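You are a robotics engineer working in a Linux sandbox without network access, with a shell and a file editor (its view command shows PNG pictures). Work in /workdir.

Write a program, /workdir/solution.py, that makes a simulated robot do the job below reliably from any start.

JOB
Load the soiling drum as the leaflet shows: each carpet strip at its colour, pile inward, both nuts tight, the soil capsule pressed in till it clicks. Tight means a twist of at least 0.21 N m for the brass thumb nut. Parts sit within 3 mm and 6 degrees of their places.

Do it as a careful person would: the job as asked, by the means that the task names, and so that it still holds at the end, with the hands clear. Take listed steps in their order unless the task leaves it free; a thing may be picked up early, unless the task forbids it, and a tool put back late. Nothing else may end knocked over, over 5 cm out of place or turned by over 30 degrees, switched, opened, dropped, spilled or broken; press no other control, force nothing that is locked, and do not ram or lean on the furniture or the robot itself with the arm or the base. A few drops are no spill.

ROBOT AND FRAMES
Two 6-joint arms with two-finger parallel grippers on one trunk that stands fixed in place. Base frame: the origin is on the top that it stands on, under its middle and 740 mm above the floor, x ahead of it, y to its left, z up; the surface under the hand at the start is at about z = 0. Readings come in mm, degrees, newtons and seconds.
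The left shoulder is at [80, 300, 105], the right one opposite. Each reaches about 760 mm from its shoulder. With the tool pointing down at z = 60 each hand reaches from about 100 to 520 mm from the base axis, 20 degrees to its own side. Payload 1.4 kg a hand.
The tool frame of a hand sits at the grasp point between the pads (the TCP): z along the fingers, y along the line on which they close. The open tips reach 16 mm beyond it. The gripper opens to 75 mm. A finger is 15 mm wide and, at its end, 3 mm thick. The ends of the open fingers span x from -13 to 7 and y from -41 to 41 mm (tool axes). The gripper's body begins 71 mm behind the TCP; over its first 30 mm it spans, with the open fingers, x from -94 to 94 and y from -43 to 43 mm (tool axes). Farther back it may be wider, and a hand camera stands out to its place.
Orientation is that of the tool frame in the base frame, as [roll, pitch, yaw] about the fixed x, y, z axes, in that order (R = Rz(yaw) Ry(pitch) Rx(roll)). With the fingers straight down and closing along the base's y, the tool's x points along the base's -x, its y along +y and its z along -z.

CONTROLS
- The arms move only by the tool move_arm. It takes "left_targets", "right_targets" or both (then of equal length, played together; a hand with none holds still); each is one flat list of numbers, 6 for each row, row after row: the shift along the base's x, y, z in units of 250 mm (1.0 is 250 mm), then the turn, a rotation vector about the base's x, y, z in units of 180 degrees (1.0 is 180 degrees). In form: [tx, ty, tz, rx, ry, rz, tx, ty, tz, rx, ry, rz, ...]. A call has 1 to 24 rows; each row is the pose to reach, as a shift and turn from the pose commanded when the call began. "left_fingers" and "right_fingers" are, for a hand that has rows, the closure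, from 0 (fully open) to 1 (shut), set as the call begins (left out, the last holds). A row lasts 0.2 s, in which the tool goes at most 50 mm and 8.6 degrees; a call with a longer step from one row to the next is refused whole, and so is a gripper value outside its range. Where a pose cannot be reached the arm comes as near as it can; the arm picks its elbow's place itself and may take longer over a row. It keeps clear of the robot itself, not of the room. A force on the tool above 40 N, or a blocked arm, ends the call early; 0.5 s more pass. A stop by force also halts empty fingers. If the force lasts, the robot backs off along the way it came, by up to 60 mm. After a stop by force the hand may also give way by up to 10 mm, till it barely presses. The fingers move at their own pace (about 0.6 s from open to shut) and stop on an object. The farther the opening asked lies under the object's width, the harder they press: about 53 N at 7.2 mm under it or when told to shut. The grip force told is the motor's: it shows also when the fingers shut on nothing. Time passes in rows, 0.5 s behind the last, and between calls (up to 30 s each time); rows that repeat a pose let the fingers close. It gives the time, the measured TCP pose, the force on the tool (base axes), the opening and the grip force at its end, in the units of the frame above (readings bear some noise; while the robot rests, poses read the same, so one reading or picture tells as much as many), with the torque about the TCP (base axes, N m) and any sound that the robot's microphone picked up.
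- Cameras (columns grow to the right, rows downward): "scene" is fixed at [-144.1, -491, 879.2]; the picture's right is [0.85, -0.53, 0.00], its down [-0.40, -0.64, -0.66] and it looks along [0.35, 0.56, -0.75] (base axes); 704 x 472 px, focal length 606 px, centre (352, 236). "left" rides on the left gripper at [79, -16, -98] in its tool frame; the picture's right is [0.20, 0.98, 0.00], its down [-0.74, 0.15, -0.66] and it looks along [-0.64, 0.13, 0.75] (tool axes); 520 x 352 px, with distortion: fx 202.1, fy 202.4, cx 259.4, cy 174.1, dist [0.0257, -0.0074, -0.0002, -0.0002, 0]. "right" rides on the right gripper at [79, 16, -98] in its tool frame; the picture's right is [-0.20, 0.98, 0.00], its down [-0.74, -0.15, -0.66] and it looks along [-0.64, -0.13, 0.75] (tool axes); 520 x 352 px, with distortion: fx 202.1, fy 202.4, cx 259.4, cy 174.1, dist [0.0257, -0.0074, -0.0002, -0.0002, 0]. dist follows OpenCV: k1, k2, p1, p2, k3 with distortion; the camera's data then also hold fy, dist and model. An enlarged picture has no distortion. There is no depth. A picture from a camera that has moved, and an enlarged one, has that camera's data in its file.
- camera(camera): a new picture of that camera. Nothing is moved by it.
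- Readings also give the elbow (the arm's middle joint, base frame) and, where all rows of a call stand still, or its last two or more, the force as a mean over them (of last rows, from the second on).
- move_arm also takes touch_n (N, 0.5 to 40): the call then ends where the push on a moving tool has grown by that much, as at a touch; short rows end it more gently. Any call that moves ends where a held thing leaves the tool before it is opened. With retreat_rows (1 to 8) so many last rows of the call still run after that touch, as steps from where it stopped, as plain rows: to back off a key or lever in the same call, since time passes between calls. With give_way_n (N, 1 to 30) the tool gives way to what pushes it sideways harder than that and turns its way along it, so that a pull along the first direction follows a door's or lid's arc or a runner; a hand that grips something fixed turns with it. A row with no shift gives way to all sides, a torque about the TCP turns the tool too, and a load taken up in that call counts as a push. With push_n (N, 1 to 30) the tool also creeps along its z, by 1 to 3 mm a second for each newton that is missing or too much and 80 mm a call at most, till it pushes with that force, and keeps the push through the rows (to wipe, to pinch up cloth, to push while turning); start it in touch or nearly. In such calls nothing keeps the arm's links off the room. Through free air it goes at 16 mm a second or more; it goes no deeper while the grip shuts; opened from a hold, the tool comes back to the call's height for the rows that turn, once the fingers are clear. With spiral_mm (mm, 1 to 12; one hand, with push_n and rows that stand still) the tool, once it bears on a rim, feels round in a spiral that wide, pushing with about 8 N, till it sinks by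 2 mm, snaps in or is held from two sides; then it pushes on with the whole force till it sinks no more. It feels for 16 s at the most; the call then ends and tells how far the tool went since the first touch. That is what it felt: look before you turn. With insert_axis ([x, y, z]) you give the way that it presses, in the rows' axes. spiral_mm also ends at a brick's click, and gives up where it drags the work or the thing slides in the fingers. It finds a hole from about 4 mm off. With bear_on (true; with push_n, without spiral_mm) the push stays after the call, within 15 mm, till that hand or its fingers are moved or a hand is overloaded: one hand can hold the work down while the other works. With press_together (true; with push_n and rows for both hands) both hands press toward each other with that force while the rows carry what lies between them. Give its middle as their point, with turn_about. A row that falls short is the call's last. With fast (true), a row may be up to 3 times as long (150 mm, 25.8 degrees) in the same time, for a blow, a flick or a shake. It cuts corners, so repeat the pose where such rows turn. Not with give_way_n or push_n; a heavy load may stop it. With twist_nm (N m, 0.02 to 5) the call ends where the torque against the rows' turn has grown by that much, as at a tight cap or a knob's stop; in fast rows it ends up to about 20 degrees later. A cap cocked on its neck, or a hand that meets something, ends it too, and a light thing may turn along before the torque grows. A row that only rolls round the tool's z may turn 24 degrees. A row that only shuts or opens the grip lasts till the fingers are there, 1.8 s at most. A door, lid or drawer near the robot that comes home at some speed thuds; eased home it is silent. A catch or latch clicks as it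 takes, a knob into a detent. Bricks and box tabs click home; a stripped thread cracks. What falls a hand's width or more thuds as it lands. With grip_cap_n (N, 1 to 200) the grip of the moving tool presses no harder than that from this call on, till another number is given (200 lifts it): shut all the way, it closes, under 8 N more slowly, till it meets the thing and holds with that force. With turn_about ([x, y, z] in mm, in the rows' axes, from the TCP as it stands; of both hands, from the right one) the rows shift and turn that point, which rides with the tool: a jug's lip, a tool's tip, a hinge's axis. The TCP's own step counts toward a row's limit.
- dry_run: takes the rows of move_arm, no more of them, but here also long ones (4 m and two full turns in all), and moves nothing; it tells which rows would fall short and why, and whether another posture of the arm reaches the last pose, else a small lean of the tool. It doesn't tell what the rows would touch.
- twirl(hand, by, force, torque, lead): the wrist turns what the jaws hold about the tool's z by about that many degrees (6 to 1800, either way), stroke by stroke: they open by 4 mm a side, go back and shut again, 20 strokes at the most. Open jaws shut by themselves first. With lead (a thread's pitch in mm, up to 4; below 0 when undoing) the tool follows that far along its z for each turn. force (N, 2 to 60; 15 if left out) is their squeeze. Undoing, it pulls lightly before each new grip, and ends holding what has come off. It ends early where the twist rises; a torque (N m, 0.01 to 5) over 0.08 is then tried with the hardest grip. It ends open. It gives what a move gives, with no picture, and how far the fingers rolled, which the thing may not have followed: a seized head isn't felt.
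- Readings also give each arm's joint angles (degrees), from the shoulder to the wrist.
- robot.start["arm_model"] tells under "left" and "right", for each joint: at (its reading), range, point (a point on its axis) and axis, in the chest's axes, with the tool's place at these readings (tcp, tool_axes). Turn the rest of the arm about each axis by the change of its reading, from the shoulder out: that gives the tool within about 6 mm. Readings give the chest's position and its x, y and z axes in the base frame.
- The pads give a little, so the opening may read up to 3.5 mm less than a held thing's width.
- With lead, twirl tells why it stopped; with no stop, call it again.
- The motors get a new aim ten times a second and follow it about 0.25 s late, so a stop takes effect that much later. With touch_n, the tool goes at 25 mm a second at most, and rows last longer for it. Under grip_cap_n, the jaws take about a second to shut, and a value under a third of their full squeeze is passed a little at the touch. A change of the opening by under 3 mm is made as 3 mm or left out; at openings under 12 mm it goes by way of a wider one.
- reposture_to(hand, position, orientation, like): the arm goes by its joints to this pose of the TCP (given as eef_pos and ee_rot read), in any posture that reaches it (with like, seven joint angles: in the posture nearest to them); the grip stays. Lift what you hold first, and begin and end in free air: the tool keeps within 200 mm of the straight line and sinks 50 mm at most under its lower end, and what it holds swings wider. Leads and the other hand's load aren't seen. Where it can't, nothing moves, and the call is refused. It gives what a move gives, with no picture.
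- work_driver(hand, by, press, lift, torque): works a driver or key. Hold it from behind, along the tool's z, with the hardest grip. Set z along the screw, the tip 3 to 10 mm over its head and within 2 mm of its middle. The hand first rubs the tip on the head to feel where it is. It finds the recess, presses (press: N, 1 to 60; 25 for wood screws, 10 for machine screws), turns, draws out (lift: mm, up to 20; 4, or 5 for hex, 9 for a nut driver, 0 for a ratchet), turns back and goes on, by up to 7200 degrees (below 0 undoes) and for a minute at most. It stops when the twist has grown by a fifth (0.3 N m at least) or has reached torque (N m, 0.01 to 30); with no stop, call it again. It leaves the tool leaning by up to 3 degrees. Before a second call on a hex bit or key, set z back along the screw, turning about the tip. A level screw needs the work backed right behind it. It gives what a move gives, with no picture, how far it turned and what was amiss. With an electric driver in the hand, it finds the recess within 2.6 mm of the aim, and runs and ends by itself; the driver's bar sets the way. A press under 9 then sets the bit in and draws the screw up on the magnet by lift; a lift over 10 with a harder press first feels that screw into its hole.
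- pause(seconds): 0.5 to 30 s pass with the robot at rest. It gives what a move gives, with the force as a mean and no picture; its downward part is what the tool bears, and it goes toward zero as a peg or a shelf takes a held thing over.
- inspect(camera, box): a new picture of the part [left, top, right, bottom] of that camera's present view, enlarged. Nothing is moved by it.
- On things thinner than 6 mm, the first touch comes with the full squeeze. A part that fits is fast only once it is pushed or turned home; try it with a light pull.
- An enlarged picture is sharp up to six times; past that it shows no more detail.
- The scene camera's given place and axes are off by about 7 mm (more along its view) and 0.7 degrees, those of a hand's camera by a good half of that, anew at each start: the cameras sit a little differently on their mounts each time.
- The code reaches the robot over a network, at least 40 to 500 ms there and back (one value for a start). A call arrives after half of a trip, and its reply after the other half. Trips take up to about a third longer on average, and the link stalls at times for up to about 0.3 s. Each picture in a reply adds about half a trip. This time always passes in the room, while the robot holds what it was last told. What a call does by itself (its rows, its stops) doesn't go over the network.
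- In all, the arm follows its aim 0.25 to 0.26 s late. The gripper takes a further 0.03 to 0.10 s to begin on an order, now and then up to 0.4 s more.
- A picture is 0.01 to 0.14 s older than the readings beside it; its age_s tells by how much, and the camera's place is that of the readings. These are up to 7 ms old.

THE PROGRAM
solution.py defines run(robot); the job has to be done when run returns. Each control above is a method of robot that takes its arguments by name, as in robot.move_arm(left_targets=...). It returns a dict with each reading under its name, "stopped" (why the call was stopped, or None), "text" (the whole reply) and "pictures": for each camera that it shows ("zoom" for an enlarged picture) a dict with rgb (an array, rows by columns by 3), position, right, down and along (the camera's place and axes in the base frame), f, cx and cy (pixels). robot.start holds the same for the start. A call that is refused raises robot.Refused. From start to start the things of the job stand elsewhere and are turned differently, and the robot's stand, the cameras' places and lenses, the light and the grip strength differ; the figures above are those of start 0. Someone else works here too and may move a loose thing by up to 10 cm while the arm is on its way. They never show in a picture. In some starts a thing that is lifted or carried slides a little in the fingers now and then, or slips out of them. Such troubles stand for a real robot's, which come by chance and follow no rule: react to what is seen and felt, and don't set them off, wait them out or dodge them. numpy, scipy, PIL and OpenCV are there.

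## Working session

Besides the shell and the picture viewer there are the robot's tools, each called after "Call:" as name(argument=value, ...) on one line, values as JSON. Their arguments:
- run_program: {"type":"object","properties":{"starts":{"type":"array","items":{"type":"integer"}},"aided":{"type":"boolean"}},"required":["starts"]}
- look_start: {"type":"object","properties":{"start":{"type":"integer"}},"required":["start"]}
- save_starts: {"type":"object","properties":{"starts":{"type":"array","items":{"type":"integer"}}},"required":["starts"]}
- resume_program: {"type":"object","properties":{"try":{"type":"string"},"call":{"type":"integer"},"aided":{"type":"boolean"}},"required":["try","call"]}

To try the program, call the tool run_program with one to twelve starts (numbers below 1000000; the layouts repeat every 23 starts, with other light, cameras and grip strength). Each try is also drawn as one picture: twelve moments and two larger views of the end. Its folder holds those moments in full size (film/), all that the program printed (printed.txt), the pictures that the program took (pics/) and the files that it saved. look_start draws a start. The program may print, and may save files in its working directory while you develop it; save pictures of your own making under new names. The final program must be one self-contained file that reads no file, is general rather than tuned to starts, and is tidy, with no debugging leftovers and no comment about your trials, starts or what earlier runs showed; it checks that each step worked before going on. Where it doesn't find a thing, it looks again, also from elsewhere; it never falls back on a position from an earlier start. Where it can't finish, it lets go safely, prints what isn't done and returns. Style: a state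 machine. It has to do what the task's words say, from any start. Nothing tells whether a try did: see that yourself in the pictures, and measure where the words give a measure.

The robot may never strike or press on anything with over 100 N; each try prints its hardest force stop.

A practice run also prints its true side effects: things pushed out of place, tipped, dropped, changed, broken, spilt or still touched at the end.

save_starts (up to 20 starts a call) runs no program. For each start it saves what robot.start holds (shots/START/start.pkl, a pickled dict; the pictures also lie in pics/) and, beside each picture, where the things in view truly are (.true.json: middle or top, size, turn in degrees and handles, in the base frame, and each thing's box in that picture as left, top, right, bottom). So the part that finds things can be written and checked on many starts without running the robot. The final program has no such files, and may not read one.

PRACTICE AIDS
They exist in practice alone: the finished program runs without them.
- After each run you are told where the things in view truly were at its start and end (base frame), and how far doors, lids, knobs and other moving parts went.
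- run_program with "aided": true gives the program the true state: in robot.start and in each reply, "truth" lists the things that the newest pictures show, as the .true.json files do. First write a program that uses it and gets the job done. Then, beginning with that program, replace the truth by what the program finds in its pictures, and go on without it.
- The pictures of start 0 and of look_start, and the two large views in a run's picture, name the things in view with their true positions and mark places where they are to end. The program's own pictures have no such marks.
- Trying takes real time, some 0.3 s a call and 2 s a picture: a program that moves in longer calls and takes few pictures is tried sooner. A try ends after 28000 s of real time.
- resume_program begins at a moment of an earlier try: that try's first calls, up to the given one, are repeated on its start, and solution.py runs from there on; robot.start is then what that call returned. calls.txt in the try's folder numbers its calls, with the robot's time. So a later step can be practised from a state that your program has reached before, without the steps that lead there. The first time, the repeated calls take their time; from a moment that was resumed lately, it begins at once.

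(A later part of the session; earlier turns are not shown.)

```bash
cd /workdir && cat src/50_bench.py src/52_strip.py
```

```text
# ---------------------------------------------------------------- the bench

# Viewpoints: swing toward the other arm, radius, height, lean.
SCANS = [(45, 180, 190, 16), (5, 180, 190, 16), (80, 180, 190, 16), (-35, 180, 190, 16),
         (60, 140, 150, 5), (10, 140, 150, 5), (-35, 260, 200, 22), (20, 280, 200, 22), (60, 280, 200, 22)]
PARKED = (-20, 180, 200, 20)

# Postures over the drum that calibrate an arm: roll, distance short of the middle, height, lean.
POSTURES = {"left": [(0, 20, 190, 12), (-70, 0, 180, 10), (30, -50, 165, 8), (80, 0, 175, 8), (0, 80, 160, 10)],
            "right": [(0, 110, 180, 20), (-50, 40, 160, 22), (50, 40, 160, 22), (0, 30, 160, 24)]}


# Corners of a finger in the tool frame: x, its thickness there, z.
GRIPPER = [(6, 4, 16), (-8, 4, 16), (6, 13, -24), (-36, 13, -26), (-62, 16, -39), (6, 20, -60), (-94, 20, -65)]


class Bench(Rig):
    """The robot with what it knows of the drum."""

    def __init__(self, robot):
        super().__init__(robot)
        self.drum = None
        self.rack = None
        self.body = drum_shape
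        self.landmarks = []

    def shape(self, eye):
        """The drum's outline with that of the parts that sit on it."""
        return np.vstack([self.body(eye)] + [placed(T, shape(apply(inv(T), eye))) for T, shape in self.landmarks])

    def park(self, arm):
        arm.rise()
        target = arm.eased(arm.station(*PARKED))
        if norm(gap(arm.tool, target)[:3]) > 40:
            arm.travel(target)

    def take_over(self, arm):
        """Get the other arm out of this one's way."""
        self.park(self.right if arm is self.left else self.left)

    def clearance(self, arm, T, opening):
        """How far the gripper at T stays from the drum, the rack, the mast and the arm's own foot."""
        points = [(x, way * (opening / 2 + thick), z) for way in (-1, 1) for x, thick, z in GRIPPER]
        points = apply(T, np.vstack([points, arm.mount[:3, 3] + grid((-14, 14), (-14, 14), (-14, 14))]))
        posts = [(self.drum[:3, 3], FLANGE_R + 2, 135), (arm.foot, 60, 170), (np.zeros(3), 55, 60), (np.zeros(3), 30, 400)]
        posts += [(apply(self.rack @ place, (0, 0, 0)), 45, 35) for places in RACK.values() for place in places]
        return min(np.maximum(norm(points[:, :2] - middle[:2], axis=1) - radius, points[:, 2] - top).min()
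                   for middle, radius, top in posts)

    def scan(self, arm, toward=None):
        """Pictures from one viewpoint after another, beginning with those that face this point."""
        stations = [arm.eased(arm.station(*station)) for station in SCANS]
        if toward is not None:
            stations.sort(key=lambda T: norm(apply(T, (0, 0, 250))[:2] - toward[:2]))
        arm.rise()
        for station in stations:
            arm.travel(station)
            yield arm.look()

    def find_fingers(self, arm):
        for inward in (60, 20, 85):
            arm.travel(arm.station(inward, 170, 150, 5))
            if arm.find_fingers():
                return self.park(arm)
        raise Trouble("the %s fingers are not seen clearly" % arm.side)

    def find_drum(self):
        for view in self.scan(self.left):
            T = find_drum(view)
            if T is not None:
                dbg('found', P6(T))
                self.drum = at(z=-T[2, 3]) @ upright(T)
                self.left.sighted(self.drum @ inv(T) @ view.T, False)
                return
        raise Trouble("the drum is not found")

    def sight_drum(self, arm, learn=False):
        """Look at the drum and correct the arm's pose by it. Returns the view."""
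        for wide in (not arm.sightings, True):
            view = arm.look(apply(self.drum, spokes(12) * (FLANGE_R + (40 if wide else 10)) + UP * FLANGE_Z))
            start = self.drum
            if wide:
                start = search(view, self.shape, around(self.drum, 4, 40, 40, 20, span(4, 4)), 4)
            fit = Fit([(view, self.shape)], self.drum, (20, 20, 20, 4, 4, 4), (6, 3, 1.5, 0.8, 0.5), start)
            dbg('drum', arm.side, gap(self.drum, fit.T), fit.hits, round(fit.share, 2), round(fit.doubt((0, 0, 78)), 2))
            if fit.hits > 70 and fit.share > 0.45:
                view.T = self.drum @ inv(fit.T) @ view.T
                arm.sighted(view.T, learn)
                return view
        raise Trouble("the drum is not seen clearly")

    def overview(self, roll=0):
        """Look down into the drum with the left hand. Returns the view."""
        arm, middle = self.left, self.drum[:3, 3]
        self.take_over(arm)
        arm.rise()
        yaw = arm.azimuth(middle) + roll
        arm.travel(arm.eased(arm.leaned(middle + 25 * heading(yaw) + UP * SAFE_Z, yaw, 0)))
        return self.sight_drum(arm)

    def watch(self):
        """Look at the drum with the left hand from aside, clear of the right hand's way. Returns the view."""
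        arm, middle = self.left, self.drum[:3, 3]
        yaw = arm.azimuth(middle) - 25
        target = arm.eased(pinch(middle - 110 * heading(yaw) + UP * 240, yaw, 30, 0))
        if norm(gap(arm.tool, target)[:3]) > 15:
            arm.rise()
            arm.travel(target)
            arm.grip(FULL_OPENING)
        return self.sight_drum(arm)

    def calibrate(self, arm):
        middle = self.drum[:3, 3]
        azimuth = arm.azimuth(middle)
        views = []
        for roll, back, z, lean in POSTURES[arm.side]:
            arm.travel(arm.eased(arm.leaned(middle - back * heading(azimuth) + UP * z, azimuth + roll, lean)))
            views.append(self.sight_drum(arm, True))
        dbg(arm.terms)
        return views

    def find_studs(self, views):
        """The marks repeat after a third of a turn; the studs tell which way the drum stands."""
        fits = [Fit([(view, studs_shape) for view in views], self.drum @ rz(a), [0.3] * 6, (1.5, 1))
                for a in (0, 120, 240)]
        dbg('studs', [fit.hits for fit in fits])
        self.drum = self.drum @ rz(120 * np.argmax([fit.hits for fit in fits]))

    def find_rack(self):
        for view in self.scan(self.left):
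            rack = find_rack(view)
            if rack is not None:
                self.rack = upright(rack)
                return
        raise Trouble("the strips are not found")
# ---------------------------------------------------------------- the parts

def pinch(point, yaw, lean, depth=12.0):
    """The tool pose that pinches this point, heading yaw, the fingers leaning forward."""
    return pose(point) @ rz(yaw) @ ry(-lean) @ FINGERS_DOWN @ at(z=-depth)


class Part:
    """Something to be found, picked up, put in its place and checked."""

    name = ""
    widths = (0, 0)

    def __init__(self, bench, arm):
        self.bench, self.arm = bench, arm
        self.lying = None
        self.held = None
        self.picked_at = None

    @property
    def carried(self):
        return self.arm.tool @ self.held

    def in_hand(self):
        return self.held is not None and self.widths[0] < self.arm.width < self.widths[1]

    def slid(self, reach, turn):
        """Poses that the part may have after sliding between the pads."""
        pads = self.arm.tool @ at(z=10)
        return around(pads, 1.5, reach, 1.5, reach, pitches=span(turn, 2)) @ inv(pads) @ self.carried

    def take(self, grasp, force=200.0):
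        """Come down on the part with this grasp, given in its own frame, and shut the fingers."""
        arm, target = self.arm, self.lying @ grasp
        arm.settle(at(z=16) @ target, 1.5, 2)
        if arm.lower(target) > 5:
            raise Trouble("the fingers met something")
        arm.settle(target, 1.2, 2)
        arm.grip(0, force)
        dbg('take', self.name, arm.width, gap(target, arm.tool))
        self.held, self.picked_at = inv(grasp), arm.tool
        if not self.in_hand():
            raise Trouble("the grip missed")

    def insert(self, mouth, depth, hover=4.0):
        """Bring the part's foot from over the height mouth to depth below it, feeling round if it is held up."""
        arm = self.arm
        arm.glide(self.over(mouth + hover + 4))
        arm.settle(self.over(mouth + hover), 0.6, 3)
        dbg('aim', gap(self.over(mouth + hover), arm.tool))
        lag = arm.lower(self.over(mouth - depth), 3, 6)
        dbg('lag', lag, arm.force)
        if lag > depth / 2:
            height = arm.tool[2, 3]
            for aside in ((2, 0), (0, 2), (-2, 0), (0, -2), (3, 2), (-2, 3), (-3, -2), (2, -3)):
                arm.glide(self.over(mouth - 4, aside))
                dbg('wiggle', gap(self.over(mouth), arm.tool), arm.force)
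                if arm.tool[2, 3] < height - 2.5:
                    break
            lag = arm.lower(self.over(mouth - depth), 3, 6)
            dbg('lag', lag, arm.force)
        return lag < depth / 2

    def secure(self):
        """Make the part fast in its place."""

    def let_go(self, spread=8.0):
        self.arm.grip(self.arm.width + spread)
        self.held = None


class Strip(Part):
    widths = (7.5, 12.5)
    LEAN = 15.0

    def __init__(self, bench, colour, index):
        super().__init__(bench, bench.left)
        self.name = "%s strip %d" % (colour, index + 1)
        self.colour, self.index = colour, index
        azimuth = self.arm.azimuth(bench.drum[:3, 3])
        slots = [bench.drum @ rz(a + 60 * (colour == "red")) @ at(SLOT_R, 0, FLOOR_Z + STRIP_LENGTH) @ rz(180)
                 for a in (0, 120, 240)]
        self.slot = sorted(slots, key=lambda T: -T[:3, 1] @ heading(azimuth))[index]
        way = np.sign(self.slot[:3, 1] @ heading(azimuth))
        self.grasp = pinch((4, 0, -8), 90 * way, self.LEAN)

    def find(self):
        bench, arm = self.bench, self.arm
        if bench.rack is None:
            bench.find_rack()
        places = sorted((bench.rack @ T for T in RACK[self.colour]), key=lambda T: -norm(T[:3, 3] - arm.foot))
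        guess = places[self.index]
        azimuth = arm.azimuth(guess[:3, 3])
        for turn in (0, 25, -25):
            yaw = azimuth + wrap(bearing(guess[:3, 0]) - azimuth, 180) + turn
            arm.travel(arm.eased(pinch(guess[:3, 3] + UP * 62, yaw, 10)))
            if turn == 0:
                arm.grip(32)
            view = arm.look(apply(guess, grid((-20, 20), (-45, 45), (-40, 10))))
            start = search(view, strip_face_shape, around(guess, 1.5, 9, 12, 0, span(4, 4)), 1.5)
            fit = Fit([(view, strip_face_shape)], guess, (5, 5, 0.5, 1, 1.5, 3), (2, 1, 0.6), start)
            dbg('strip', P6(inv(guess) @ fit.T), fit.share, pile_colour(view, fit.T))
            if fit.share > 0.6 and pile_colour(view, fit.T) == self.colour:
                self.lying = upright(fit.T)
                return
        raise Trouble("it is not in the rack")

    def pick(self):
        arm = self.arm
        arm.travel(arm.eased(at(z=40) @ self.lying @ self.grasp))
        self.take(self.grasp)
        arm.shift(UP * 40)
        arm.rise(185)

    def over(self, z, aside=(0, 0)):
        """The tool pose that has the strip's foot at the height z over its slot."""
        strip = self.slot @ at(*aside, z - FLOOR_Z)
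        return self.arm.eased(strip @ inv(self.held), apply(strip, -UP * STRIP_LENGTH), 1.5)

    def measure(self):
        """See how the strip sits in the fingers."""
        arm, guess = self.arm, self.arm.tool @ inv(self.grasp)
        view = arm.look(apply(self.carried, grid((-10, 20), (-33, 33), (-94, 5)))).tints()
        poses = around(self.carried, 1.5, 0, 6, 9, rolls=span(12, 1), pitches=span(2, 1))
        start = search(view, strip_edge_shape, poses, 1.0)
        fit = Fit([(view, strip_edge_shape)], guess, (0.5, 2, 3, 4, 1.5, 0.5), (2, 1, 0.5), start, 4)
        dbg('held', P6(inv(guess) @ fit.T), apply(inv(guess) @ fit.T, (0, 0, -86)), round(fit.share, 2), arm.width)
        if fit.share > 0.45:
            self.held = inv(arm.tool) @ fit.T

    def enter(self):
        """Set the strip's foot into the mouth of its slot. True if it went in."""
        arm = self.arm
        arm.glide(self.over(GUIDE_Z + 8))
        arm.settle(self.over(GUIDE_Z + 5), 0.6, 3)
        dbg('aim', P6(inv(self.slot) @ self.carried @ at(z=-86)))
        lag = arm.lower(self.over(GUIDE_Z - 7), 3, 6)
        dbg('lag', lag, arm.force)
        if lag > 3.5:
            now = arm.tool
            for aside in ((1.5, 0), (0, 1.8), (-1.5, 0), (0, -1.8)):
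                arm.glide(self.over(GUIDE_Z - 4, aside))
                dbg('wiggle', P6(inv(self.slot) @ self.carried @ at(z=-86)), arm.force)
                if arm.tool[2, 3] < now[2, 3] - 2:
                    break
            lag = arm.lower(self.over(GUIDE_Z - 9), 3, 6)
            dbg('lag', lag, arm.force)
        return lag < 3.5

    def place(self):
        arm = self.arm
        arm.travel(arm.raised(arm.tool, 222), self.over(STUD_TOP + 10))
        for _ in range(4):
            arm.glide(self.over(GUIDE_Z + 16))
            self.bench.sight_drum(arm, True)
            self.measure()
            if self.enter():
                break
        else:
            raise Trouble("it does not enter its slot")
        tip_over_foot = apply(inv(self.held), UP * FINGERTIP)[2] + STRIP_LENGTH
        for z in (45, max(FLOOR_Z + 1.5, COLLAR_Z + 0.5 - tip_over_foot)):
            lag = arm.lower(self.over(z))
            dbg('down', z, lag, arm.force)
            if lag > 6:
                raise Trouble("it sticks in its slot")
        self.let_go()
        arm.shift(UP * 45)

    def check(self):
        view = self.bench.sight_drum(self.arm)
        view = self.arm.look(apply(self.slot, grid((-15, 20), (-35, 35), (-10, 10))))
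        fit = Fit([(view.tints(), strip_top_shape)], self.slot, (0.7, 0.7, 4, 0.3, 0.3, 0.5), (3, 1.5, 0.8), contrast=4)
        off = inv(self.slot) @ fit.T
        dbg('check', P6(off), fit.share, pile_colour(view, fit.T))
        self.arm.rise()
        return fit.share > 0.5 and norm(off[:3, 3]) < 4
```

```bash
cd /workdir && cat src/54_loose.py
```

```text
class LoosePart(Part):
    """A part that lies anywhere on the top, and may be moved while the hand is on its way."""

    shape = None
    size = 0.0
    level = 0.0
    yaws = (0,)
    opening = FULL_OPENING
    force = 200.0

    def spots(self, view):
        """Places in this view where the part may be."""
        raise NotImplementedError

    def grasps(self):
        """Tool poses that grip the part where it lies, the better ones first."""
        raise NotImplementedError

    def extent(self, T, margin):
        return apply(T, grid(*[(-self.size - margin, self.size + margin)] * 2, (0,)))

    def fit(self, view, guess, reach, yaws):
        step = max(1.5, reach / 10)
        guess = at(z=self.level - guess[2, 3]) @ guess
        start = search(view, self.shape, around(guess, step, reach, reach, 0, yaws), step)
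        fit = Fit([(view, self.shape)], start, (5, 5, 1.2, 0.5, 0.5, 5), (1.5 * step, 1.5, 1, 0.7))
        dbg('fit', self.name, P6(fit.T), P6(inv(guess) @ fit.T)[:3], fit.hits, round(fit.share, 2))
        return upright(fit.T) if fit.share > 0.55 and fit.hits > 30 else None

    def spot_in(self, arm, view):
        """The part's pose, if it is at one of the likely places of this view."""
        for spot in self.spots(view)[:3]:
            if norm(spot[:2] - self.bench.drum[:2, 3]) > FLANGE_R:
                guess = at(spot[0], spot[1], self.level)
                found = self.fit(arm.look(self.extent(guess, 30)), guess, 20, self.yaws)
                if found is not None:
                    return found
        return None

    def find(self):
        self.arm.grip(FULL_OPENING)
        self.level = type(self).level
        for view in self.bench.scan(self.arm, None if self.lying is None else self.lying[:3, 3]):
            found = self.spot_in(self.arm, view)
            if found is not None:
                self.lying = found
                return
        raise Trouble("it is not found")

    def choose_grasp(self):
        best, room = None, 0.0
        for T in self.grasps():
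            if self.arm.reaches(T, at(z=18) @ T, margin=3):
                clearance = min(20.0, self.bench.clearance(self.arm, T, self.opening))
                if clearance > room:
                    best, room = T, clearance
                if room == 20.0:
                    break
        if best is None:
            raise Trouble("it cannot be gripped where it lies")
        return inv(self.lying) @ best

    def pick(self):
        arm = self.arm
        grasp = self.choose_grasp()
        arm.travel(arm.raised(self.lying @ grasp, SAFE_Z))
        arm.grip(self.opening)
        for height, reach in ((55, 15), (25, 5)):
            arm.glide(arm.eased(at(z=height) @ self.lying @ grasp), 20)
            found = self.fit(arm.look(self.extent(self.lying, reach + 8)), self.lying, reach, (0,))
            if found is None:
                raise Trouble("it is no longer where it was")
            self.lying = found
        self.take(grasp, self.force)
        arm.shift(UP * 18)

    def carry_over(self, target):
        """Take the part to a place at the drum, above the studs."""
        self.arm.rise(SAFE_Z + 5)
        self.arm.travel(self.arm.eased(target @ inv(self.held), target[:3, 3]))


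def middles(patches):
    return [patch.mean(0) for patch in sorted(patches, key=len, reverse=True)]


class Tumbler(LoosePart):
    name = "tumbler"
    widths = (38, 47)
    shape = staticmethod(tumbler_shape)
    size = 30.0
    yaws = span(56, 8)
    opening = 62.0
    LEAN = 23.0

    def spots(self, view):
        return middles(blobs(view, merged(colour_mask(view, "yellow", 0.5), 9), TUMBLER_Z, 750, 3500))

    def grasps(self):
        """Across two of the upper balls."""
        for turn, lean in ((0, self.LEAN), (0, 10), (180, self.LEAN), (180, 10), (0, 0), (180, 0)):
            for yaw in (60, 180, 300):
                yield self.lying @ pinch(7.25 * heading(yaw) + UP * BALLS[0, 2], yaw + turn, lean, 11.5)

    def measure(self):
        """See how the tumbler sits in the fingers."""
        view = self.arm.look(apply(self.carried, grid((-35, 35), (-35, 35), (0, 40))))
        start = search(view, tumbler_shape, around(self.carried, 1.5, 3, 3, 3, (0,), span(8, 4), span(8, 4)), 1.5)
        fit = Fit([(view, tumbler_shape)], self.carried, (2, 2, 2, 6, 6, 4), (3, 2, 1, 0.7), start)
        dbg('held', P6(inv(self.carried) @ fit.T), round(fit.share, 2), fit.doubt(), self.arm.width)
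        if fit.share > 0.5:
            self.held = inv(self.arm.tool) @ fit.T

    def over(self, z):
        """The tool pose that has the tumbler on the drum's axis with its lowest point at the height z."""
        arm, drum = self.arm, self.bench.drum
        # The fingers' corners need the room between the piles, and the camera has to miss the studs.
        yaw = min((30, 150, 210, 330), key=lambda a: abs(wrap(bearing(drum[:3, 0]) + a - arm.azimuth(drum[:3, 3]))))
        tool = pinch((0, 0, 0), yaw, self.LEAN, 0)
        balls = apply(tool @ self.held, BALLS)
        middle = balls.mean(0)
        return arm.eased(drum @ at(-middle[0], -middle[1], z + BALL_R - balls[:, 2].min()) @ tool, apply(drum, UP * z))

    def place(self):
        arm = self.arm
        arm.rise(SAFE_Z + 10)
        arm.travel(self.over(STUD_TOP + 10))
        self.bench.sight_drum(arm)
        self.measure()
        arm.settle(self.over(FLANGE_Z), 1.5, 2)
        arm.lower(self.over(25))
        # The fingers would bear on the strips if the hand went any lower.
        arm.settle(self.over(FLOOR_Z + 6), 0.8, 3)
        dbg('lag', arm.force, P6(inv(self.bench.drum) @ self.carried))
        if arm.tool[2, 3] > self.over(FLOOR_Z + 16)[2, 3]:
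            raise Trouble("it does not go down into the drum")
        self.let_go(4.5)
        arm.shift(UP * 50)

    def check(self):
        self.bench.overview()
        self.level = FLOOR_Z
        guess = self.bench.drum @ at(z=FLOOR_Z)
        found = self.fit(self.bench.left.look(self.extent(guess, 20)), guess, 18, self.yaws)
        return found is not None


class Ring(LoosePart):
    name = "seal ring"
    widths = (5, 12.5)
    shape = staticmethod(ring_shape)
    size = RING_OUTER
    opening = 34.0

    def spots(self, view):
        """The centres of circles through the orange patches."""
        found = []
        for patch in sorted(blobs(view, colour_mask(view, "orange", 0.6), 8, 900, 15000), key=len, reverse=True):
            xy = patch[:, :2]
            x, y, rest = np.linalg.lstsq(np.c_[2 * xy, np.ones(len(xy))], (xy ** 2).sum(1), rcond=None)[0]
            if 55 ** 2 < rest + x * x + y * y < 95 ** 2:
                found.append(np.array([x, y, 0]))
        return found

    def grasps(self):
        """By the wall, with the ring to the left of the fingers."""
        middle = self.lying[:3, 3]
        for lean, roll in grid((0, 10, 20, 30), (-55, -70, -40, -85, -25, -10, 10, 30)):
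            yaw = self.arm.azimuth(middle) + roll
            yield pinch(middle + (RING_INNER + RING_OUTER) / 2 * heading(yaw - 90) + UP * 8, yaw, lean)

    def measure(self):
        arm = self.arm
        view = arm.look()
        start = search(view, ring_shape, around(self.carried, 1.5, 4, 4, 6, (0,), span(4, 2), span(4, 2)), 1.5)
        fit = Fit([(view, ring_shape)], self.carried, (3, 3, 3, 3, 3, 0.1), (3, 2, 1, 0.7), start)
        dbg('held', P6(inv(self.carried) @ fit.T), round(fit.share, 2), fit.doubt(), arm.width)
        if fit.share > 0.4:
            self.held = inv(arm.tool) @ fit.T

    def over(self, z, aside=(0, 0)):
        """The tool pose that has the ring round the drum's axis at the height z."""
        drum = self.bench.drum
        side = min((0, 180), key=lambda a: norm(apply(drum, 70 * heading(a)) - self.arm.foot))
        ring = drum @ at(*aside, z) @ rz(side - bearing(inv(self.held)[:3, 3]))
        return self.arm.eased(ring @ inv(self.held), ring[:3, 3], 1.5)

    def place(self):
        arm = self.arm
        arm.rise(SAFE_Z + 5)
        arm.travel(self.over(STUD_TOP + 18))
        self.bench.sight_drum(arm)
        self.measure()
        arm.settle(self.over(STUD_TOP + 8))
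        arm.settle(self.over(97))
        self.bench.sight_drum(arm)
        self.measure()
        arm.settle(self.over(COLLAR_Z + 5), 0.6, 3)
        dbg('aim', P6(inv(self.bench.drum) @ self.carried))
        lag = arm.lower(self.over(FLANGE_Z - 2), 3, 6)
        dbg('lag', lag, arm.force)
        self.measure()
        self.let_go(6)
        self.bench.body = ringed_drum_shape
        arm.shift(UP * 45)

    def check(self):
        view = self.bench.overview()
        seat = self.bench.drum @ at(z=FLANGE_Z)
        fit = Fit([(view, ring_shape)], seat, (4, 4, 3, 3, 3, 0.1), (5, 3, 1.5, 0.8))
        off = inv(seat) @ fit.T
        dbg('check', P6(off), fit.share)
        self.lying = fit.T
        return fit.share > 0.5 and norm(off[:3, 3]) < 2 and tilt_of(off) < 1

    def secure(self):
        self.bench.landmarks.append((at(*(inv(self.bench.drum) @ self.lying)[:2, 3], FLANGE_Z), ring_rim_shape))


class Lid(LoosePart):
    name = "lid"
    widths = (30, 39)
    shape = staticmethod(lid_shape)
    size = 85.0
    opening = 56.0
    LEAN = 25.0

    def spots(self, view):
        return middles(blobs(view, dark_mask(view), KNOB_TOP / 2, 650, 2200))

    def fit(self, view, guess, reach, yaws):
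        knob = search(view, knob_shape, around(guess, 1.5, reach, reach), 1.5)
        knob = Fit([(view, knob_shape)], knob, (5, 5, 1, 0.3, 0.3, 0.1), (3, 2, 1))
        if knob.share < 0.6:
            return None
        turns = span(90, 1) if reach >= 20 else span(4, 1)
        start = search(view, holes_shape, around(knob.T, 1.5, 3, 3, 0, turns), 1.0)
        fit = Fit([(view, lid_shape)], start, (5, 5, 2, 0.7, 0.7, 3), (3, 2, 1, 0.7), contrast=5)
        dbg('fit', self.name, P6(fit.T), P6(inv(guess) @ fit.T)[:3], fit.hits, round(fit.share, 2), knob.share)
        return upright(fit.T) if fit.share > 0.5 else None

    def grasps(self):
        """By the knob, turned so that the arm reaches the drum and the camera sees both holes there."""
        drum = self.bench.drum
        toward = wrap(self.arm.azimuth(drum[:3, 3]) - bearing(drum[:3, 0]), 180)
        for roll, turn in grid((20, 10, 0, 30), (0, 180)):
            yield self.lying @ pinch(UP * (KNOB_TOP - 11), toward - roll * np.sign(toward) + turn, self.LEAN)

    def measure(self, eye):
        """See from the camera of the arm eye where the held lid is. Only its own hand sees a hole well."""
        guess = self.carried
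        view = eye.look(apply(guess, spokes(12) * (LID_R + 8) + UP * LID_TOP))
        start = search(view, lid_body_shape, around(guess, 1.5, 4, 4, 6, (0,), span(2, 2), span(2, 2)), 1.5)
        fit = Fit([(view, lid_body_shape)], guess, (3, 3, 3, 3, 3, 0.01), (2, 1, 0.6), start, 5)
        if eye is self.arm:
            start = search(view, holes_shape, around(fit.T, 1, yaws=span(8, 0.5)), 1.0)
            fit = Fit([(view, lid_shape)], guess, (1, 1, 2, 3, 3, 3), (1.5, 1, 0.6), start, 5)
        dbg('held', eye.side, P6(inv(guess) @ fit.T), round(fit.share, 2), np.round([fit.doubt((0, 86, 0)), fit.doubt((0, -86, 0))], 2), self.arm.width)
        dbg('   at', P6(inv(self.bench.drum) @ fit.T))
        if fit.share < 0.35:
            raise Trouble("it is not seen in the hand")
        self.held = inv(self.arm.tool) @ fit.T

    def seat(self, lid):
        """The lid's place nearest to this pose."""
        return max((self.bench.drum @ rz(a) for a in (0, 180)), key=lambda T: T[:3, 0] @ lid[:3, 0])

    def holes(self):
        """The mouths of the held lid's holes, measured from the tops of their studs."""
        ends = grid((0,), (-STUD_R, STUD_R), (0,))
        return apply(inv(self.seat(self.carried)) @ self.carried, ends) - ends - UP * STUD_TOP

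    def over(self, z, aside=(0, 0), turn=0.0):
        drum = self.bench.drum
        lids = [drum @ at(*aside, z) @ rz(a + turn) for a in (0, 180)]
        lid = min(lids, key=lambda T: (T @ inv(self.held))[:3, 0] @ heading(self.arm.azimuth(drum[:3, 3])))
        return self.arm.eased(lid @ inv(self.held), lid[:3, 3], 1.5)

    def place(self):
        arm, eye = self.arm, self.bench.left
        self.measure(arm)
        self.bench.watch()
        arm.rise(SAFE_Z + 15)
        arm.travel(self.over(STUD_TOP + 18))
        self.measure(eye)
        arm.glide(self.over(STUD_TOP + 7))
        for _ in range(4):
            arm.settle(self.over(STUD_TOP + 4), 0.5, 2)
            self.measure(eye)
            dbg('holes', self.holes().ravel())
            if norm(self.holes()[:, :2], axis=1).max() < 0.8:
                break
        arm.lower(self.over(STUD_TOP - 7), 3)
        for *aside, turn in ((2, 0, 0), (-2, 0, 0), (0, 2, 0), (0, -2, 0), (0, 0, 2), (0, 0, -2), (0, 0, 0)):
            self.measure(eye)
            dbg('lag', arm.force, self.holes().ravel())
            if self.holes()[:, 2].max() < -2.5:
                break
            arm.glide(self.over(STUD_TOP - 6, aside, turn))
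        else:
            raise Trouble("it does not go over the studs")
        lag = arm.lower(self.over(LID_Z - 2), 4)
        self.measure(eye)
        dbg('lag', lag, arm.force, self.holes().ravel())
        self.let_go(14)
        arm.shift(UP * 30)

    def check(self):
        self.bench.park(self.arm)
        view = self.bench.watch()
        seat = self.bench.drum @ at(z=LID_Z)
        fit = Fit([(view, lid_body_shape)], seat, (3, 3, 5, 3, 3, 1), (5, 3, 1.5, 0.8), contrast=5)
        off = inv(seat) @ fit.T
        dbg('check', P6(off), fit.share)
        self.lying = fit.T
        return fit.share > 0.5 and norm(off[:3, 3]) < 2.5 and tilt_of(off) < 1.5

    def secure(self):
        self.bench.landmarks.append((at(*(inv(self.bench.drum) @ self.lying)[:2, 3], LID_Z), knob_shape))
```

```bash
cd /workdir && cat src/56_fasten.py src/60_job.py dev/all.py dev/harness.py build.py devlib.py
```

```text
class Nut(LoosePart):
    widths = (23, 30)
    shape = staticmethod(nut_shape)
    size = 20.0
    opening = 46.0
    SEAT_Z = LID_Z + 8
    SWING = 110.0
    RUNNING_GRIP, SNUG, TIGHT, PROOF = 15.0, 0.1, 0.3, 0.26

    def __init__(self, bench, way):
        super().__init__(bench, bench.left)
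        self.name = "thumb nut %d" % (1 + (way < 0))
        self.way = way

    @property
    def stud(self):
        return self.bench.drum @ at(0, self.way * STUD_R)

    def spots(self, view):
        return middles(blobs(view, merged(colour_mask(view, "yellow", 0.4), 3), NUT_HEIGHT / 2, 300, 1300))

    def grasps(self):
        middle = apply(self.lying, UP * (KNURL_Z + NUT_HEIGHT) / 2)
        for lean, roll in grid((8, 0, 16, 24, 32, 40), (0, 30, -30, 60, -60, 90, -90)):
            yield pinch(middle, self.arm.azimuth(middle) + roll, lean, 8)

    def measure(self):
        """See how the nut sits in the fingers."""
        guess = self.carried
        view = self.arm.look(apply(guess, grid((-22, 22), (-22, 22), (0, 25))))
        start = search(view, nut_shape, self.slid(6, 8), 1.0)
        fit = Fit([(view, nut_shape)], guess, (2, 2, 2, 3, 3, 0.1), (1.5, 1, 0.5), start, 5)
        dbg('held', P6(inv(guess) @ fit.T), round(fit.share, 2), fit.doubt(), self.arm.width)
        if fit.share < 0.4:
            raise Trouble("it is not seen in the hand")
        self.held = inv(self.arm.tool) @ fit.T

    def over(self, z, aside=(0, 0)):
        """The tool pose that has the nut's foot at the height z on the stud's axis."""
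        foot = apply(self.stud, (*aside, z))
        yaw = self.arm.azimuth(foot) - 30 * self.way
        nut = pose(foot) @ rz(yaw - bearing(-inv(self.held)[:3, 0]))
        return self.arm.eased(nut @ inv(self.held), foot, 1.0)

    def place(self):
        arm = self.arm
        arm.rise(SAFE_Z + 10)
        arm.travel(self.over(STUD_TOP + 28))
        self.bench.sight_drum(arm)
        self.measure()
        self.insert(STUD_TOP, 10)
        self.measure()
        dbg('now', P6(inv(self.stud) @ self.carried))
        if self.carried[2, 3] > STUD_TOP - 6:
            raise Trouble("it does not go onto its stud")
        arm.lower(self.over(self.SEAT_Z + 5), 3)
        self.let_go(10)

    def grip_pose(self, roll, rise=0.0):
        """The fingers upright round the knurl, turned by roll from straight ahead."""
        middle = apply(self.stud, UP * (self.SEAT_Z + 16 + rise))
        return self.arm.eased(pinch(middle, self.arm.azimuth(middle) + roll, 0, 8), middle, 0.5)

    def height(self):
        """The height of the nut's foot on its stud, or None."""
        guess = self.stud @ at(z=self.SEAT_Z + 4)
        view = self.arm.look(apply(guess, grid((-25, 25), (-25, 25), (-5, 35))))
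        start = search(view, nut_shape, around(guess, 1, 1, 1, 10), 1.0)
        fit = Fit([(view, nut_shape)], guess, (0.5, 0.5, 10, 2, 2, 0.1), (1.5, 1, 0.5), start, 5)
        off = inv(self.stud) @ fit.T
        dbg('nut', P6(off), round(fit.share, 2))
        return off[2, 3] if fit.share > 0.45 and norm(off[:2, 3]) < 2.5 else None

    def check(self):
        arm = self.arm
        self.bench.take_over(arm)
        arm.rise()
        arm.travel(self.grip_pose(-30 * self.way, 36))
        arm.grip(self.opening)
        self.bench.sight_drum(arm)
        return self.height() is not None

    def take_hold(self, force):
        """Open, turn back as far as the wrist goes, and shut round the knurl."""
        arm = self.arm
        arm.grip(37)
        target = self.grip_pose(self.SWING)
        arm.roll((bearing(-arm.tool[:3, 0]) - bearing(-target[:3, 0]) - 30) % 360 - 330)
        arm.settle(target, 1.2, 2)
        dbg('hold', gap(target, arm.tool), tilt_of(arm.tool))
        if not self.widths[0] < arm.grip(0, force) < self.widths[1]:
            raise Trouble("the grip missed")

    def secure(self):
        """Run the nut down with a light grip, tighten it with a hard one, and prove the twist with a new grip."""
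        arm = self.arm
        arm.settle(self.grip_pose(-30 * self.way), 2, 2)
        for stroke in range(16):
            self.take_hold(self.RUNNING_GRIP)
            if stroke < 2:
                arm.shift(-UP * 3)
            turned = arm.roll(2 * self.SWING, twist_nm=self.SNUG)
            dbg('stroke', turned, P6(inv(self.stud) @ arm.tool)[:3], self.bench.reply['left_torque'])
            if self.bench.reply["stopped"] or (stroke > 9 and stroke % 2):
                if self.tighten():
                    break
        else:
            raise Trouble("it does not get tight")
        arm.grip(self.opening)
        arm.shift(UP * 30)
        height = self.height()
        if height is None or height > self.SEAT_Z + 2.5:
            raise Trouble("it is not down on the lid")

    def tighten(self):
        """True if the nut withstands the proof twist."""
        for twist, most in ((self.TIGHT, 66), (self.PROOF, 21)):
            self.take_hold(200.0)
            turned = self.arm.roll(most, 3, twist_nm=twist)
            dbg('tighten', twist, turned, self.bench.reply['left_torque'], self.bench.reply['stopped'])
            if "torque" not in (self.bench.reply["stopped"] or ""):
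                return False
        return True


class Capsule(LoosePart):
    name = "soil capsule"
    widths = (21, 29)
    shape = staticmethod(head_shape)
    size = 22.0
    level = HOLDER_Z
    opening = 46.0
    MOUTH_Z = LID_Z + 34
    HOME_Z = MOUTH_Z + HEAD_HEIGHT
    MOST_FORCE = 33.0

    def __init__(self, bench):
        super().__init__(bench, bench.left)
        self.bore = None

    def spots(self, view):
        return middles(blobs(view, colour_mask(view, "green", 0.4, 25), HOLDER_Z - HEAD_HEIGHT / 2, 300, 1300))

    def grasps(self):
        middle = apply(self.lying, -UP * HEAD_HEIGHT / 2)
        for lean, roll in grid((14, 22, 30), (0, 30, -30, 60, -60)):
            yield pinch(middle, self.arm.azimuth(middle) + roll, lean, 10)

    def pick(self):
        super().pick()
        self.arm.shift(UP * 40)

    def measure(self):
        """See how the capsule sits in the fingers."""
        guess = self.carried
        view = self.arm.look(apply(guess, grid((-25, 25), (-25, 25), (8, -68))))
        start = search(view, capsule_shape, self.slid(6, 12), 1.0)
        fit = Fit([(view, capsule_shape)], guess, (2, 2, 2, 3, 3, 0.1), (1.5, 1, 0.5), start, 5)
        dbg('held', P6(inv(guess) @ fit.T), round(fit.share, 2), fit.doubt(), self.arm.width)
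        if fit.share < 0.4:
            raise Trouble("it is not seen in the hand")
        self.held = inv(self.arm.tool) @ fit.T

    def over(self, z, aside=(0, 0)):
        """The tool pose that has the capsule's foot at the height z on the bore's axis."""
        foot = apply(self.bore, (*aside, z))
        capsule = pose(foot + UP * CAPSULE_LENGTH) @ rz(self.arm.azimuth(foot) - bearing(-inv(self.held)[:3, 0]))
        return self.arm.eased(capsule @ inv(self.held), foot, 1.0)

    def sight_bore(self):
        self.bench.sight_drum(self.arm)
        lid = self.bench.drum @ at(z=LID_Z)
        view = self.arm.look(apply(lid, grid((-30, 30), (-30, 30), (0, 40))))
        fit = Fit([(view, knob_shape)], lid, (1.5, 1.5, 0.05, 0.1, 0.1, 0.1), (2, 1, 0.5))
        dbg('bore', P6(inv(lid) @ fit.T), fit.share)
        self.bore = (fit.T if fit.share > 0.4 else lid) @ at(z=-LID_Z)

    def place(self):
        arm = self.arm
        self.bore = self.bench.drum
        arm.rise(215)
        arm.travel(self.over(self.MOUTH_Z + 18))
        self.sight_bore()
        self.measure()
        if not self.insert(self.MOUTH_Z, 13):
            raise Trouble("it does not enter the bore")
        arm.lower(self.over(self.MOUTH_Z - 21), 3, 6)
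        dbg('in', P6(inv(self.bore) @ self.carried), arm.force)
        self.let_go(16)
        arm.shift(UP * 30)

    def height(self):
        """The height of the capsule's top, if it stands in the bore."""
        guess = self.bore @ at(z=self.HOME_Z + 14)
        view = self.arm.look(apply(guess, grid((-25, 25), (-25, 25), (-40, 22))))
        start = search(view, head_shape, around(guess, 1, 1, 1, 18), 1.0)
        fit = Fit([(view, head_shape)], guess, (0.4, 0.4, 20, 3, 3, 0.1), (1.5, 1, 0.5), start, 5)
        off = inv(self.bore) @ fit.T
        dbg('capsule', P6(off), round(fit.share, 2))
        return off[2, 3] if fit.share > 0.5 and norm(off[:2, 3]) < 3 else None

    def tips_at(self, z):
        """The tool pose that has the fingertips at the height z on the bore's axis."""
        point = apply(self.bore, UP * z)
        return self.arm.eased(pinch(point, self.arm.azimuth(point), 0, FINGERTIP), point, 2.0)

    def check(self):
        arm = self.arm
        self.bore = self.bench.drum if self.bore is None else self.bore
        arm.rise(200)
        arm.travel(self.tips_at(self.HOME_Z + 42))
        arm.grip(self.opening)
        self.bench.sight_drum(arm)
        self.top = self.height()
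        return self.top is not None

    def secure(self):
        """Press on the head with the shut fingers till it clicks."""
        arm = self.arm
        arm.grip(0, 20.0)
        arm.settle(self.tips_at(self.top + 5), 1.0, 3)
        arm.glide(self.tips_at(self.top - 10), 4)
        pushed = 0
        while not self.bench.reply.get("heard") and arm.force[2] < self.MOST_FORCE and pushed < 70:
            if not arm.shift(-UP * 5, stride=2.5):
                break
            pushed += 5
            dbg(apply(inv(self.bore) @ arm.tool, UP * FINGERTIP), arm.force, tilt_of(arm.tool))
        arm.shift(UP * (pushed + 45))
        arm.grip(self.opening)
        self.bench.sight_drum(arm)
        top = self.height()
        if top is None or top > self.HOME_Z + 3:
            raise Trouble("it is not pressed home")
# ---------------------------------------------------------------- the state machine

class Job:
    """Each state is a method that does its step and names the next state."""

    TRIES = 5

    def __init__(self, robot):
        self.bench = Bench(robot)
        self.parts = None
        self.failures = 0
        self.state = "wake"

    @property
    def part(self):
        return self.parts[0]

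    def note(self, trouble):
        print("%s, %s: %s" % (self.part.name if self.parts else "bench", self.state, trouble))
        self.failures += 1

    def step(self):
        snap(self, self.state)
        dbg('==', self.state, self.part.name if self.parts else '')
        try:
            self.state = getattr(self, self.state)()
        except Trouble as trouble:
            self.note(trouble)
            self.state = "end" if self.state == "stop" else "recover" if self.failures < self.TRIES else "stop"

    def wake(self):
        bench = self.bench
        for arm in (bench.left, bench.right):
            bench.park(arm)
        for arm in (bench.left, bench.right):
            bench.find_fingers(arm)
        return "survey"

    def survey(self):
        bench = self.bench
        bench.find_drum()
        bench.find_studs(bench.calibrate(bench.left))
        bench.take_over(bench.right)
        bench.calibrate(bench.right)
        self.parts = [Strip(bench, colour, i) for colour in ("cream", "red") for i in range(3)]
        self.parts += [Tumbler(bench, bench.right), Ring(bench, bench.left), Lid(bench, bench.right),
                       Nut(bench, 1), Nut(bench, -1), Capsule(bench)]
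        return "find"

    def find(self):
        self.bench.take_over(self.part.arm)
        self.part.find()
        return "pick"

    def pick(self):
        self.part.pick()
        return "place"

    def place(self):
        self.part.place()
        return "check"

    def check(self):
        if self.part.check():
            return "secure"
        self.note("it is not in its place")
        return "find" if self.failures < self.TRIES else "stop"

    def secure(self):
        self.part.secure()
        self.parts.pop(0)
        self.failures = 0
        return "find" if self.parts else "stop"

    def recover(self):
        """Get clear, and go on from where the part now is."""
        if self.parts is None:
            return "wake"
        part, arm = self.part, self.part.arm
        self.bench.call("pause", seconds=0.5)
        if part.in_hand():
            arm.shift(UP * 30)
            return "place"
        if arm.width > 3:
            part.let_go()
        part.held = None
        arm.shift(UP * 30)
        return "find" if part.picked_at is None else "check"

    def stop(self):
        for arm in (self.bench.left, self.bench.right):
            self.bench.park(arm)
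        if self.parts:
            print("Not done:", ", ".join(part.name for part in self.parts))
        return "end"


def run(robot):
    job = Job(robot)
    while job.state != "end":
        job.step()
def main(job):
    while job.state != "end":
        if job.state=='find' and isinstance(job.part,Capsule) and not hasattr(job,'re'):
            job.re=1; n=Nut(job.bench,1)
            try:
                dbg('RECHECK', n.check()); n.arm.settle(n.grip_pose(-30), 2, 2); dbg(n.tighten()); n.arm.grip(46); n.arm.shift(UP*30)
            except Trouble as t: dbg(t)
        job.step()
# ---- dev harness
import pickle as _pk, io as _io, os as _os, time as _tm, types as _ty, traceback as _tb
np.set_printoptions(precision=2, suppress=True, linewidth=200)
_D = dict(n=0, log=[], ov=0, overlays=True)
_print = print
def print(*a, **k):
    with open('dbg.txt', 'a') as f: _print(*a, file=f)
    if not (a and str(a[0]).startswith('  ')): _print(*a)
class _Proxy:
    def __init__(s, r): s._r = r; s.start = r.start; s.Refused = r.Refused
    def __getattr__(s, name):
        f = getattr(s._r, name)
        def g(**kw):
            try:
                out = f(**kw)
            except s.Refused as e:
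                print('   [%d] REFUSED' % _D['n'], name, e); raise
            _D['n'] += 1
            if 't' in out: _D['t'] = out['t']
            if 'truth' in out: _D['truth'] = out['truth']
            _D['log'].append(('call', _D['n'], name, kw, {k: v for k, v in out.items() if k != 'pictures'}))
            for p in out.get('pictures', {}).values(): p['n'] = _D['n']
            if out.get('stopped'): print('   [%d] stopped:' % _D['n'], out['stopped'])
            if name in ('twirl',): print('   [%d]' % _D['n'], {k: v for k, v in out.items() if k not in _D['keys']})
            else:
                for k in out:
                    if k not in _D['keys'] and name not in ('camera', 'inspect'): print('   [%d] %s: %s' % (_D['n'], k, out[k]))
            return out
        return g
def dbg(*a): print('  [%d %.0fs]' % (_D['n'], _D.get('t', 0)), *a)
def P6(T): return np.r_[T[:3, 3], turn_of(T)]
_vi = View.__init__
def _vinit(s, picture, T=None):
    _vi(s, picture, T); s.n = picture.get('n', 0)
    if s.n: _D['log'].append(('view', s.n, s.T.copy(), {k: v for k, v in picture.items() if k != 'rgb'}))
View.__init__ = _vinit
_fi = Fit.__init__
def _finit(s, sights, guess, *a, **k):
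    _fi(s, sights, guess, *a, **k)
    _D['log'].append(('fit', _D['n'], [v.n for v, _ in sights], guess, s.T, s.hits, s.share))
    if _D['overlays']:
        v, shape = sights[-1]
        im = np.clip(v.image, 0, 255).astype(np.uint8)[..., ::-1].copy()
        for T, col in ((guess, (255, 0, 255)), (s.T, (0, 255, 0))):
            for u in v.project(placed(T, shape(apply(inv(T), v.eye)))[:, :3]):
                if np.abs(u).max() < 2000: cv2.circle(im, tuple(int(x) for x in np.round(u * 16)), 12, col, -1, cv2.LINE_AA, 4)
        cv2.putText(im, '%d %.2f' % (s.hits, s.share), (3, 345), 0, 0.5, (0, 255, 255), 1)
        _D['ov'] += 1
        cv2.imwrite('ov_%04d_%04d.jpg' % (v.n, _D['ov']), im, [1, 88])
Fit.__init__ = _finit
class _PK(_pk.Pickler):
    def persistent_id(s, o):
        if isinstance(o, _Proxy): return 'robot'
        if isinstance(o, (type, _ty.FunctionType)) and globals().get(o.__name__) is o: return 'g:' + o.__name__
class _UP(_pk.Unpickler):
    def persistent_load(s, i): return _D['robot'] if i == 'robot' else globals()[i[2:]]
def snap(job, tag=''):
    with open('state_%04d_%s.pkl' % (_D['n'], tag), 'wb') as f: _PK(f).dump((job, _D['n'], _D['keys']))
_run = run
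def run(robot):
    r = _D['robot'] = _Proxy(robot); _D['keys'] = set(robot.start) | {'left_mean force', 'right_mean force', "left joints allow a turn about the tool's z of", "right joints allow a turn about the tool's z of", 'stopped', 'text', 'pictures', 'truth'}
    if 'truth' in robot.start: _D['truth'] = robot.start['truth']
    t0 = _tm.time()
    try:
        if RESUME:
            job, _D['n'], _D['keys'] = _UP(open(RESUME, 'rb')).load()
        else:
            job = Job(r)
        main(job)
    except Exception:
        print(_tb.format_exc())
    finally:
        _pk.dump(_D['log'], open('log.pkl', 'wb'))
        print('real %.0f s cpu %.0f s calls %d robot %.0f s' % (_tm.time() - t0, _tm.process_time(), _D['n'], _D.get('t', 0)))
"""build.py [main file] [resume state]  -> solution.py (dev);  build.py final -> clean file"""
import sys,glob,re
src='\n\n'.join(open(f).read() for f in sorted(glob.glob('/workdir/src/[0-9]*.py')))
if sys.argv[1]=='final':
    src=''.join(l for l in src.splitlines(True) if not re.match(r'\s*(dbg|snap)\(',l))
    open(sys.argv[2] if len(sys.argv)>2 else '/workdir/solution.py','w').write(src)
else:
    res=None
    if len(sys.argv)>2:
        res=glob.glob('/workdir/'+sys.argv[2]); assert len(res)==1,res; res=res[0]; print(res)
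    open('/workdir/solution.py','w').write(src+'\n\nRESUME=%r\n'%res+open('/workdir/dev/harness.py').read()+'\n'+open('/workdir/dev/'+sys.argv[1]+'.py').read())
compile(open('/workdir/solution.py').read(),'s','exec')
import glob, pickle, sys, os
def source(parts=None):
    return '\n\n'.join(open(f).read() for f in sorted(glob.glob('/workdir/src/[0-9]*.py')))
exec(compile(source(),'core','exec'),globals())
np.set_printoptions(precision=2,suppress=True,linewidth=170)
from tools_montage import montage
def save(path,rgb): cv2.imwrite(path,np.ascontiguousarray(np.clip(rgb,0,255).astype(np.uint8)[...,::-1]))
def draw(view,outline=None,sc=2,col=(0,255,0),im=None,gain=1,pts=None):
    if im is None: im=cv2.resize(np.clip(view.image*gain,0,255).astype(np.uint8),None,fx=sc,fy=sc,interpolation=cv2.INTER_CUBIC)
    P=outline[:,:3] if outline is not None else pts
    if P is not None:
      for u in view.project(P):
        if np.abs(u).max()<2000: cv2.circle(im,tuple(np.round(((u+.5)*sc-.5)*16).astype(int)),14,col,-1,cv2.LINE_AA,4)
    return im
def show(view,shape,T,**k): return draw(view,placed(T,shape(apply(inv(T),view.eye))),**k)
class Run:
    def __init__(s,name):
        s.dir=glob.glob('/workdir/runs/'+name+'*')[0]; s.log=pickle.load(open(s.dir+'/log.pkl','rb'))
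        s.meta={e[1]:e for e in s.log if e[0]=='view'}
        files=sorted(f for f in glob.glob(s.dir+'/pics/*.png') if not os.path.basename(f).startswith('000'))
        ns=[e[1] for e in s.log if e[0]=='call' and e[2] in('camera','inspect')]
        s.files=dict(zip(ns[::-1],files[::-1]))
    def rgb(s,n): return cv2.imread(s.files[n])[...,::-1]
    def view(s,n):
        v=s._view(n); v.n=n; return v
    def _view(s,n):
        e=s.meta[n]; return View(dict(e[3],rgb=s.rgb(n)),e[2])
    def reply(s,n): return [e for e in s.log if e[0]=='call' and e[1]<=n and 'left_width' in e[4]][-1][4]
def dbg(*a): print(*a)
def P6(T): return np.r_[T[:3, 3], turn_of(T)]
def label(im,t):
    im=np.ascontiguousarray(im); cv2.putText(im,str(t),(3,14),0,0.5,(255,255,0),1); return im
def ov(r,n,k=0):
    f=sorted(glob.glob(r.dir+'/ov_%04d*'%n))
    return label(cv2.imread(f[k])[...,::-1] if f else r.rgb(n),n)
def sheet(ims,cols=2,size=(520,352),path='v/a.png'):
    ims=[cv2.resize(np.ascontiguousarray(np.clip(i,0,255).astype(np.uint8)),size) for i in ims]
    while len(ims)%cols: ims.append(np.zeros_like(ims[0]))
    save(path,np.vstack([np.hstack(ims[i:i+cols]) for i in range(0,len(ims),cols)]))
def moves(r,side,a=0,b=1e9):
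    for e in r.log:
        if e[0]=='call' and a<=e[1]<=b and side+'_width' in e[4] and e[2] not in('camera','inspect'):
            print(e[1],e[2][:5],len(e[3].get(side+'_targets',[]))//6,e[4]['t'],e[4][side+'_eef_pos'],e[4][side+'_ee_rot'],e[4][side+'_wrist_force'],e[4][side+'_torque'],e[4][side+'_width'],(e[4]['stopped'] or '')[:40])
def fitdims(vs,mk,p0,T,reach=(4,2,1,.6,.4),spread=(10,10,.1,.3,.3,30),each=True,prior=.05):
    """each view gets its own xy shift; dims are shared"""
    p=np.array(p0,float); n=len(p); Ts=[T]*len(vs) if not isinstance(T,list) else list(T)
    for r in reach:
        for it in range(2):
            D=[]
            for i,v in enumerate(vs):
                f=Fit([(v,mk(p))],Ts[i],spread,(r,),contrast=5); Ts[i]=f.T
                eye=apply(inv(f.T),v.eye)
                D.append((eye,)+v.edges(placed(f.T,mk(p)(eye)),max(1.5,r*v.scale(f.T[:3,3])),5)+(f.share,))
            def res(q):
                return np.concatenate([((v.project(apply(Ts[i]@at(*q[n+2*i:n+2*i+2]),mk(q[:n])(d[0])[d[2],:3]))-d[3][d[2]])*d[4][d[2]]).sum(1) for i,(v,d) in enumerate(zip(vs,D))]+[(q[:n]-p0)*prior])
            q=least_squares(res,np.r_[p,np.zeros(2*len(vs))],loss='cauchy',f_scale=1).x; p=q[:n]; Ts=[Ts[i]@at(*q[n+2*i:n+2*i+2]) for i in range(len(vs))]
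    print(p,[round(d[5],2) for d in D]); [print('   ',P6(t)) for t in Ts]
    return [show(v,mk(p),t,sc=1) for v,t in zip(vs,Ts)]
def fits(r,n): return [e for e in r.log if e[0]=='fit' and n in e[2]]
```

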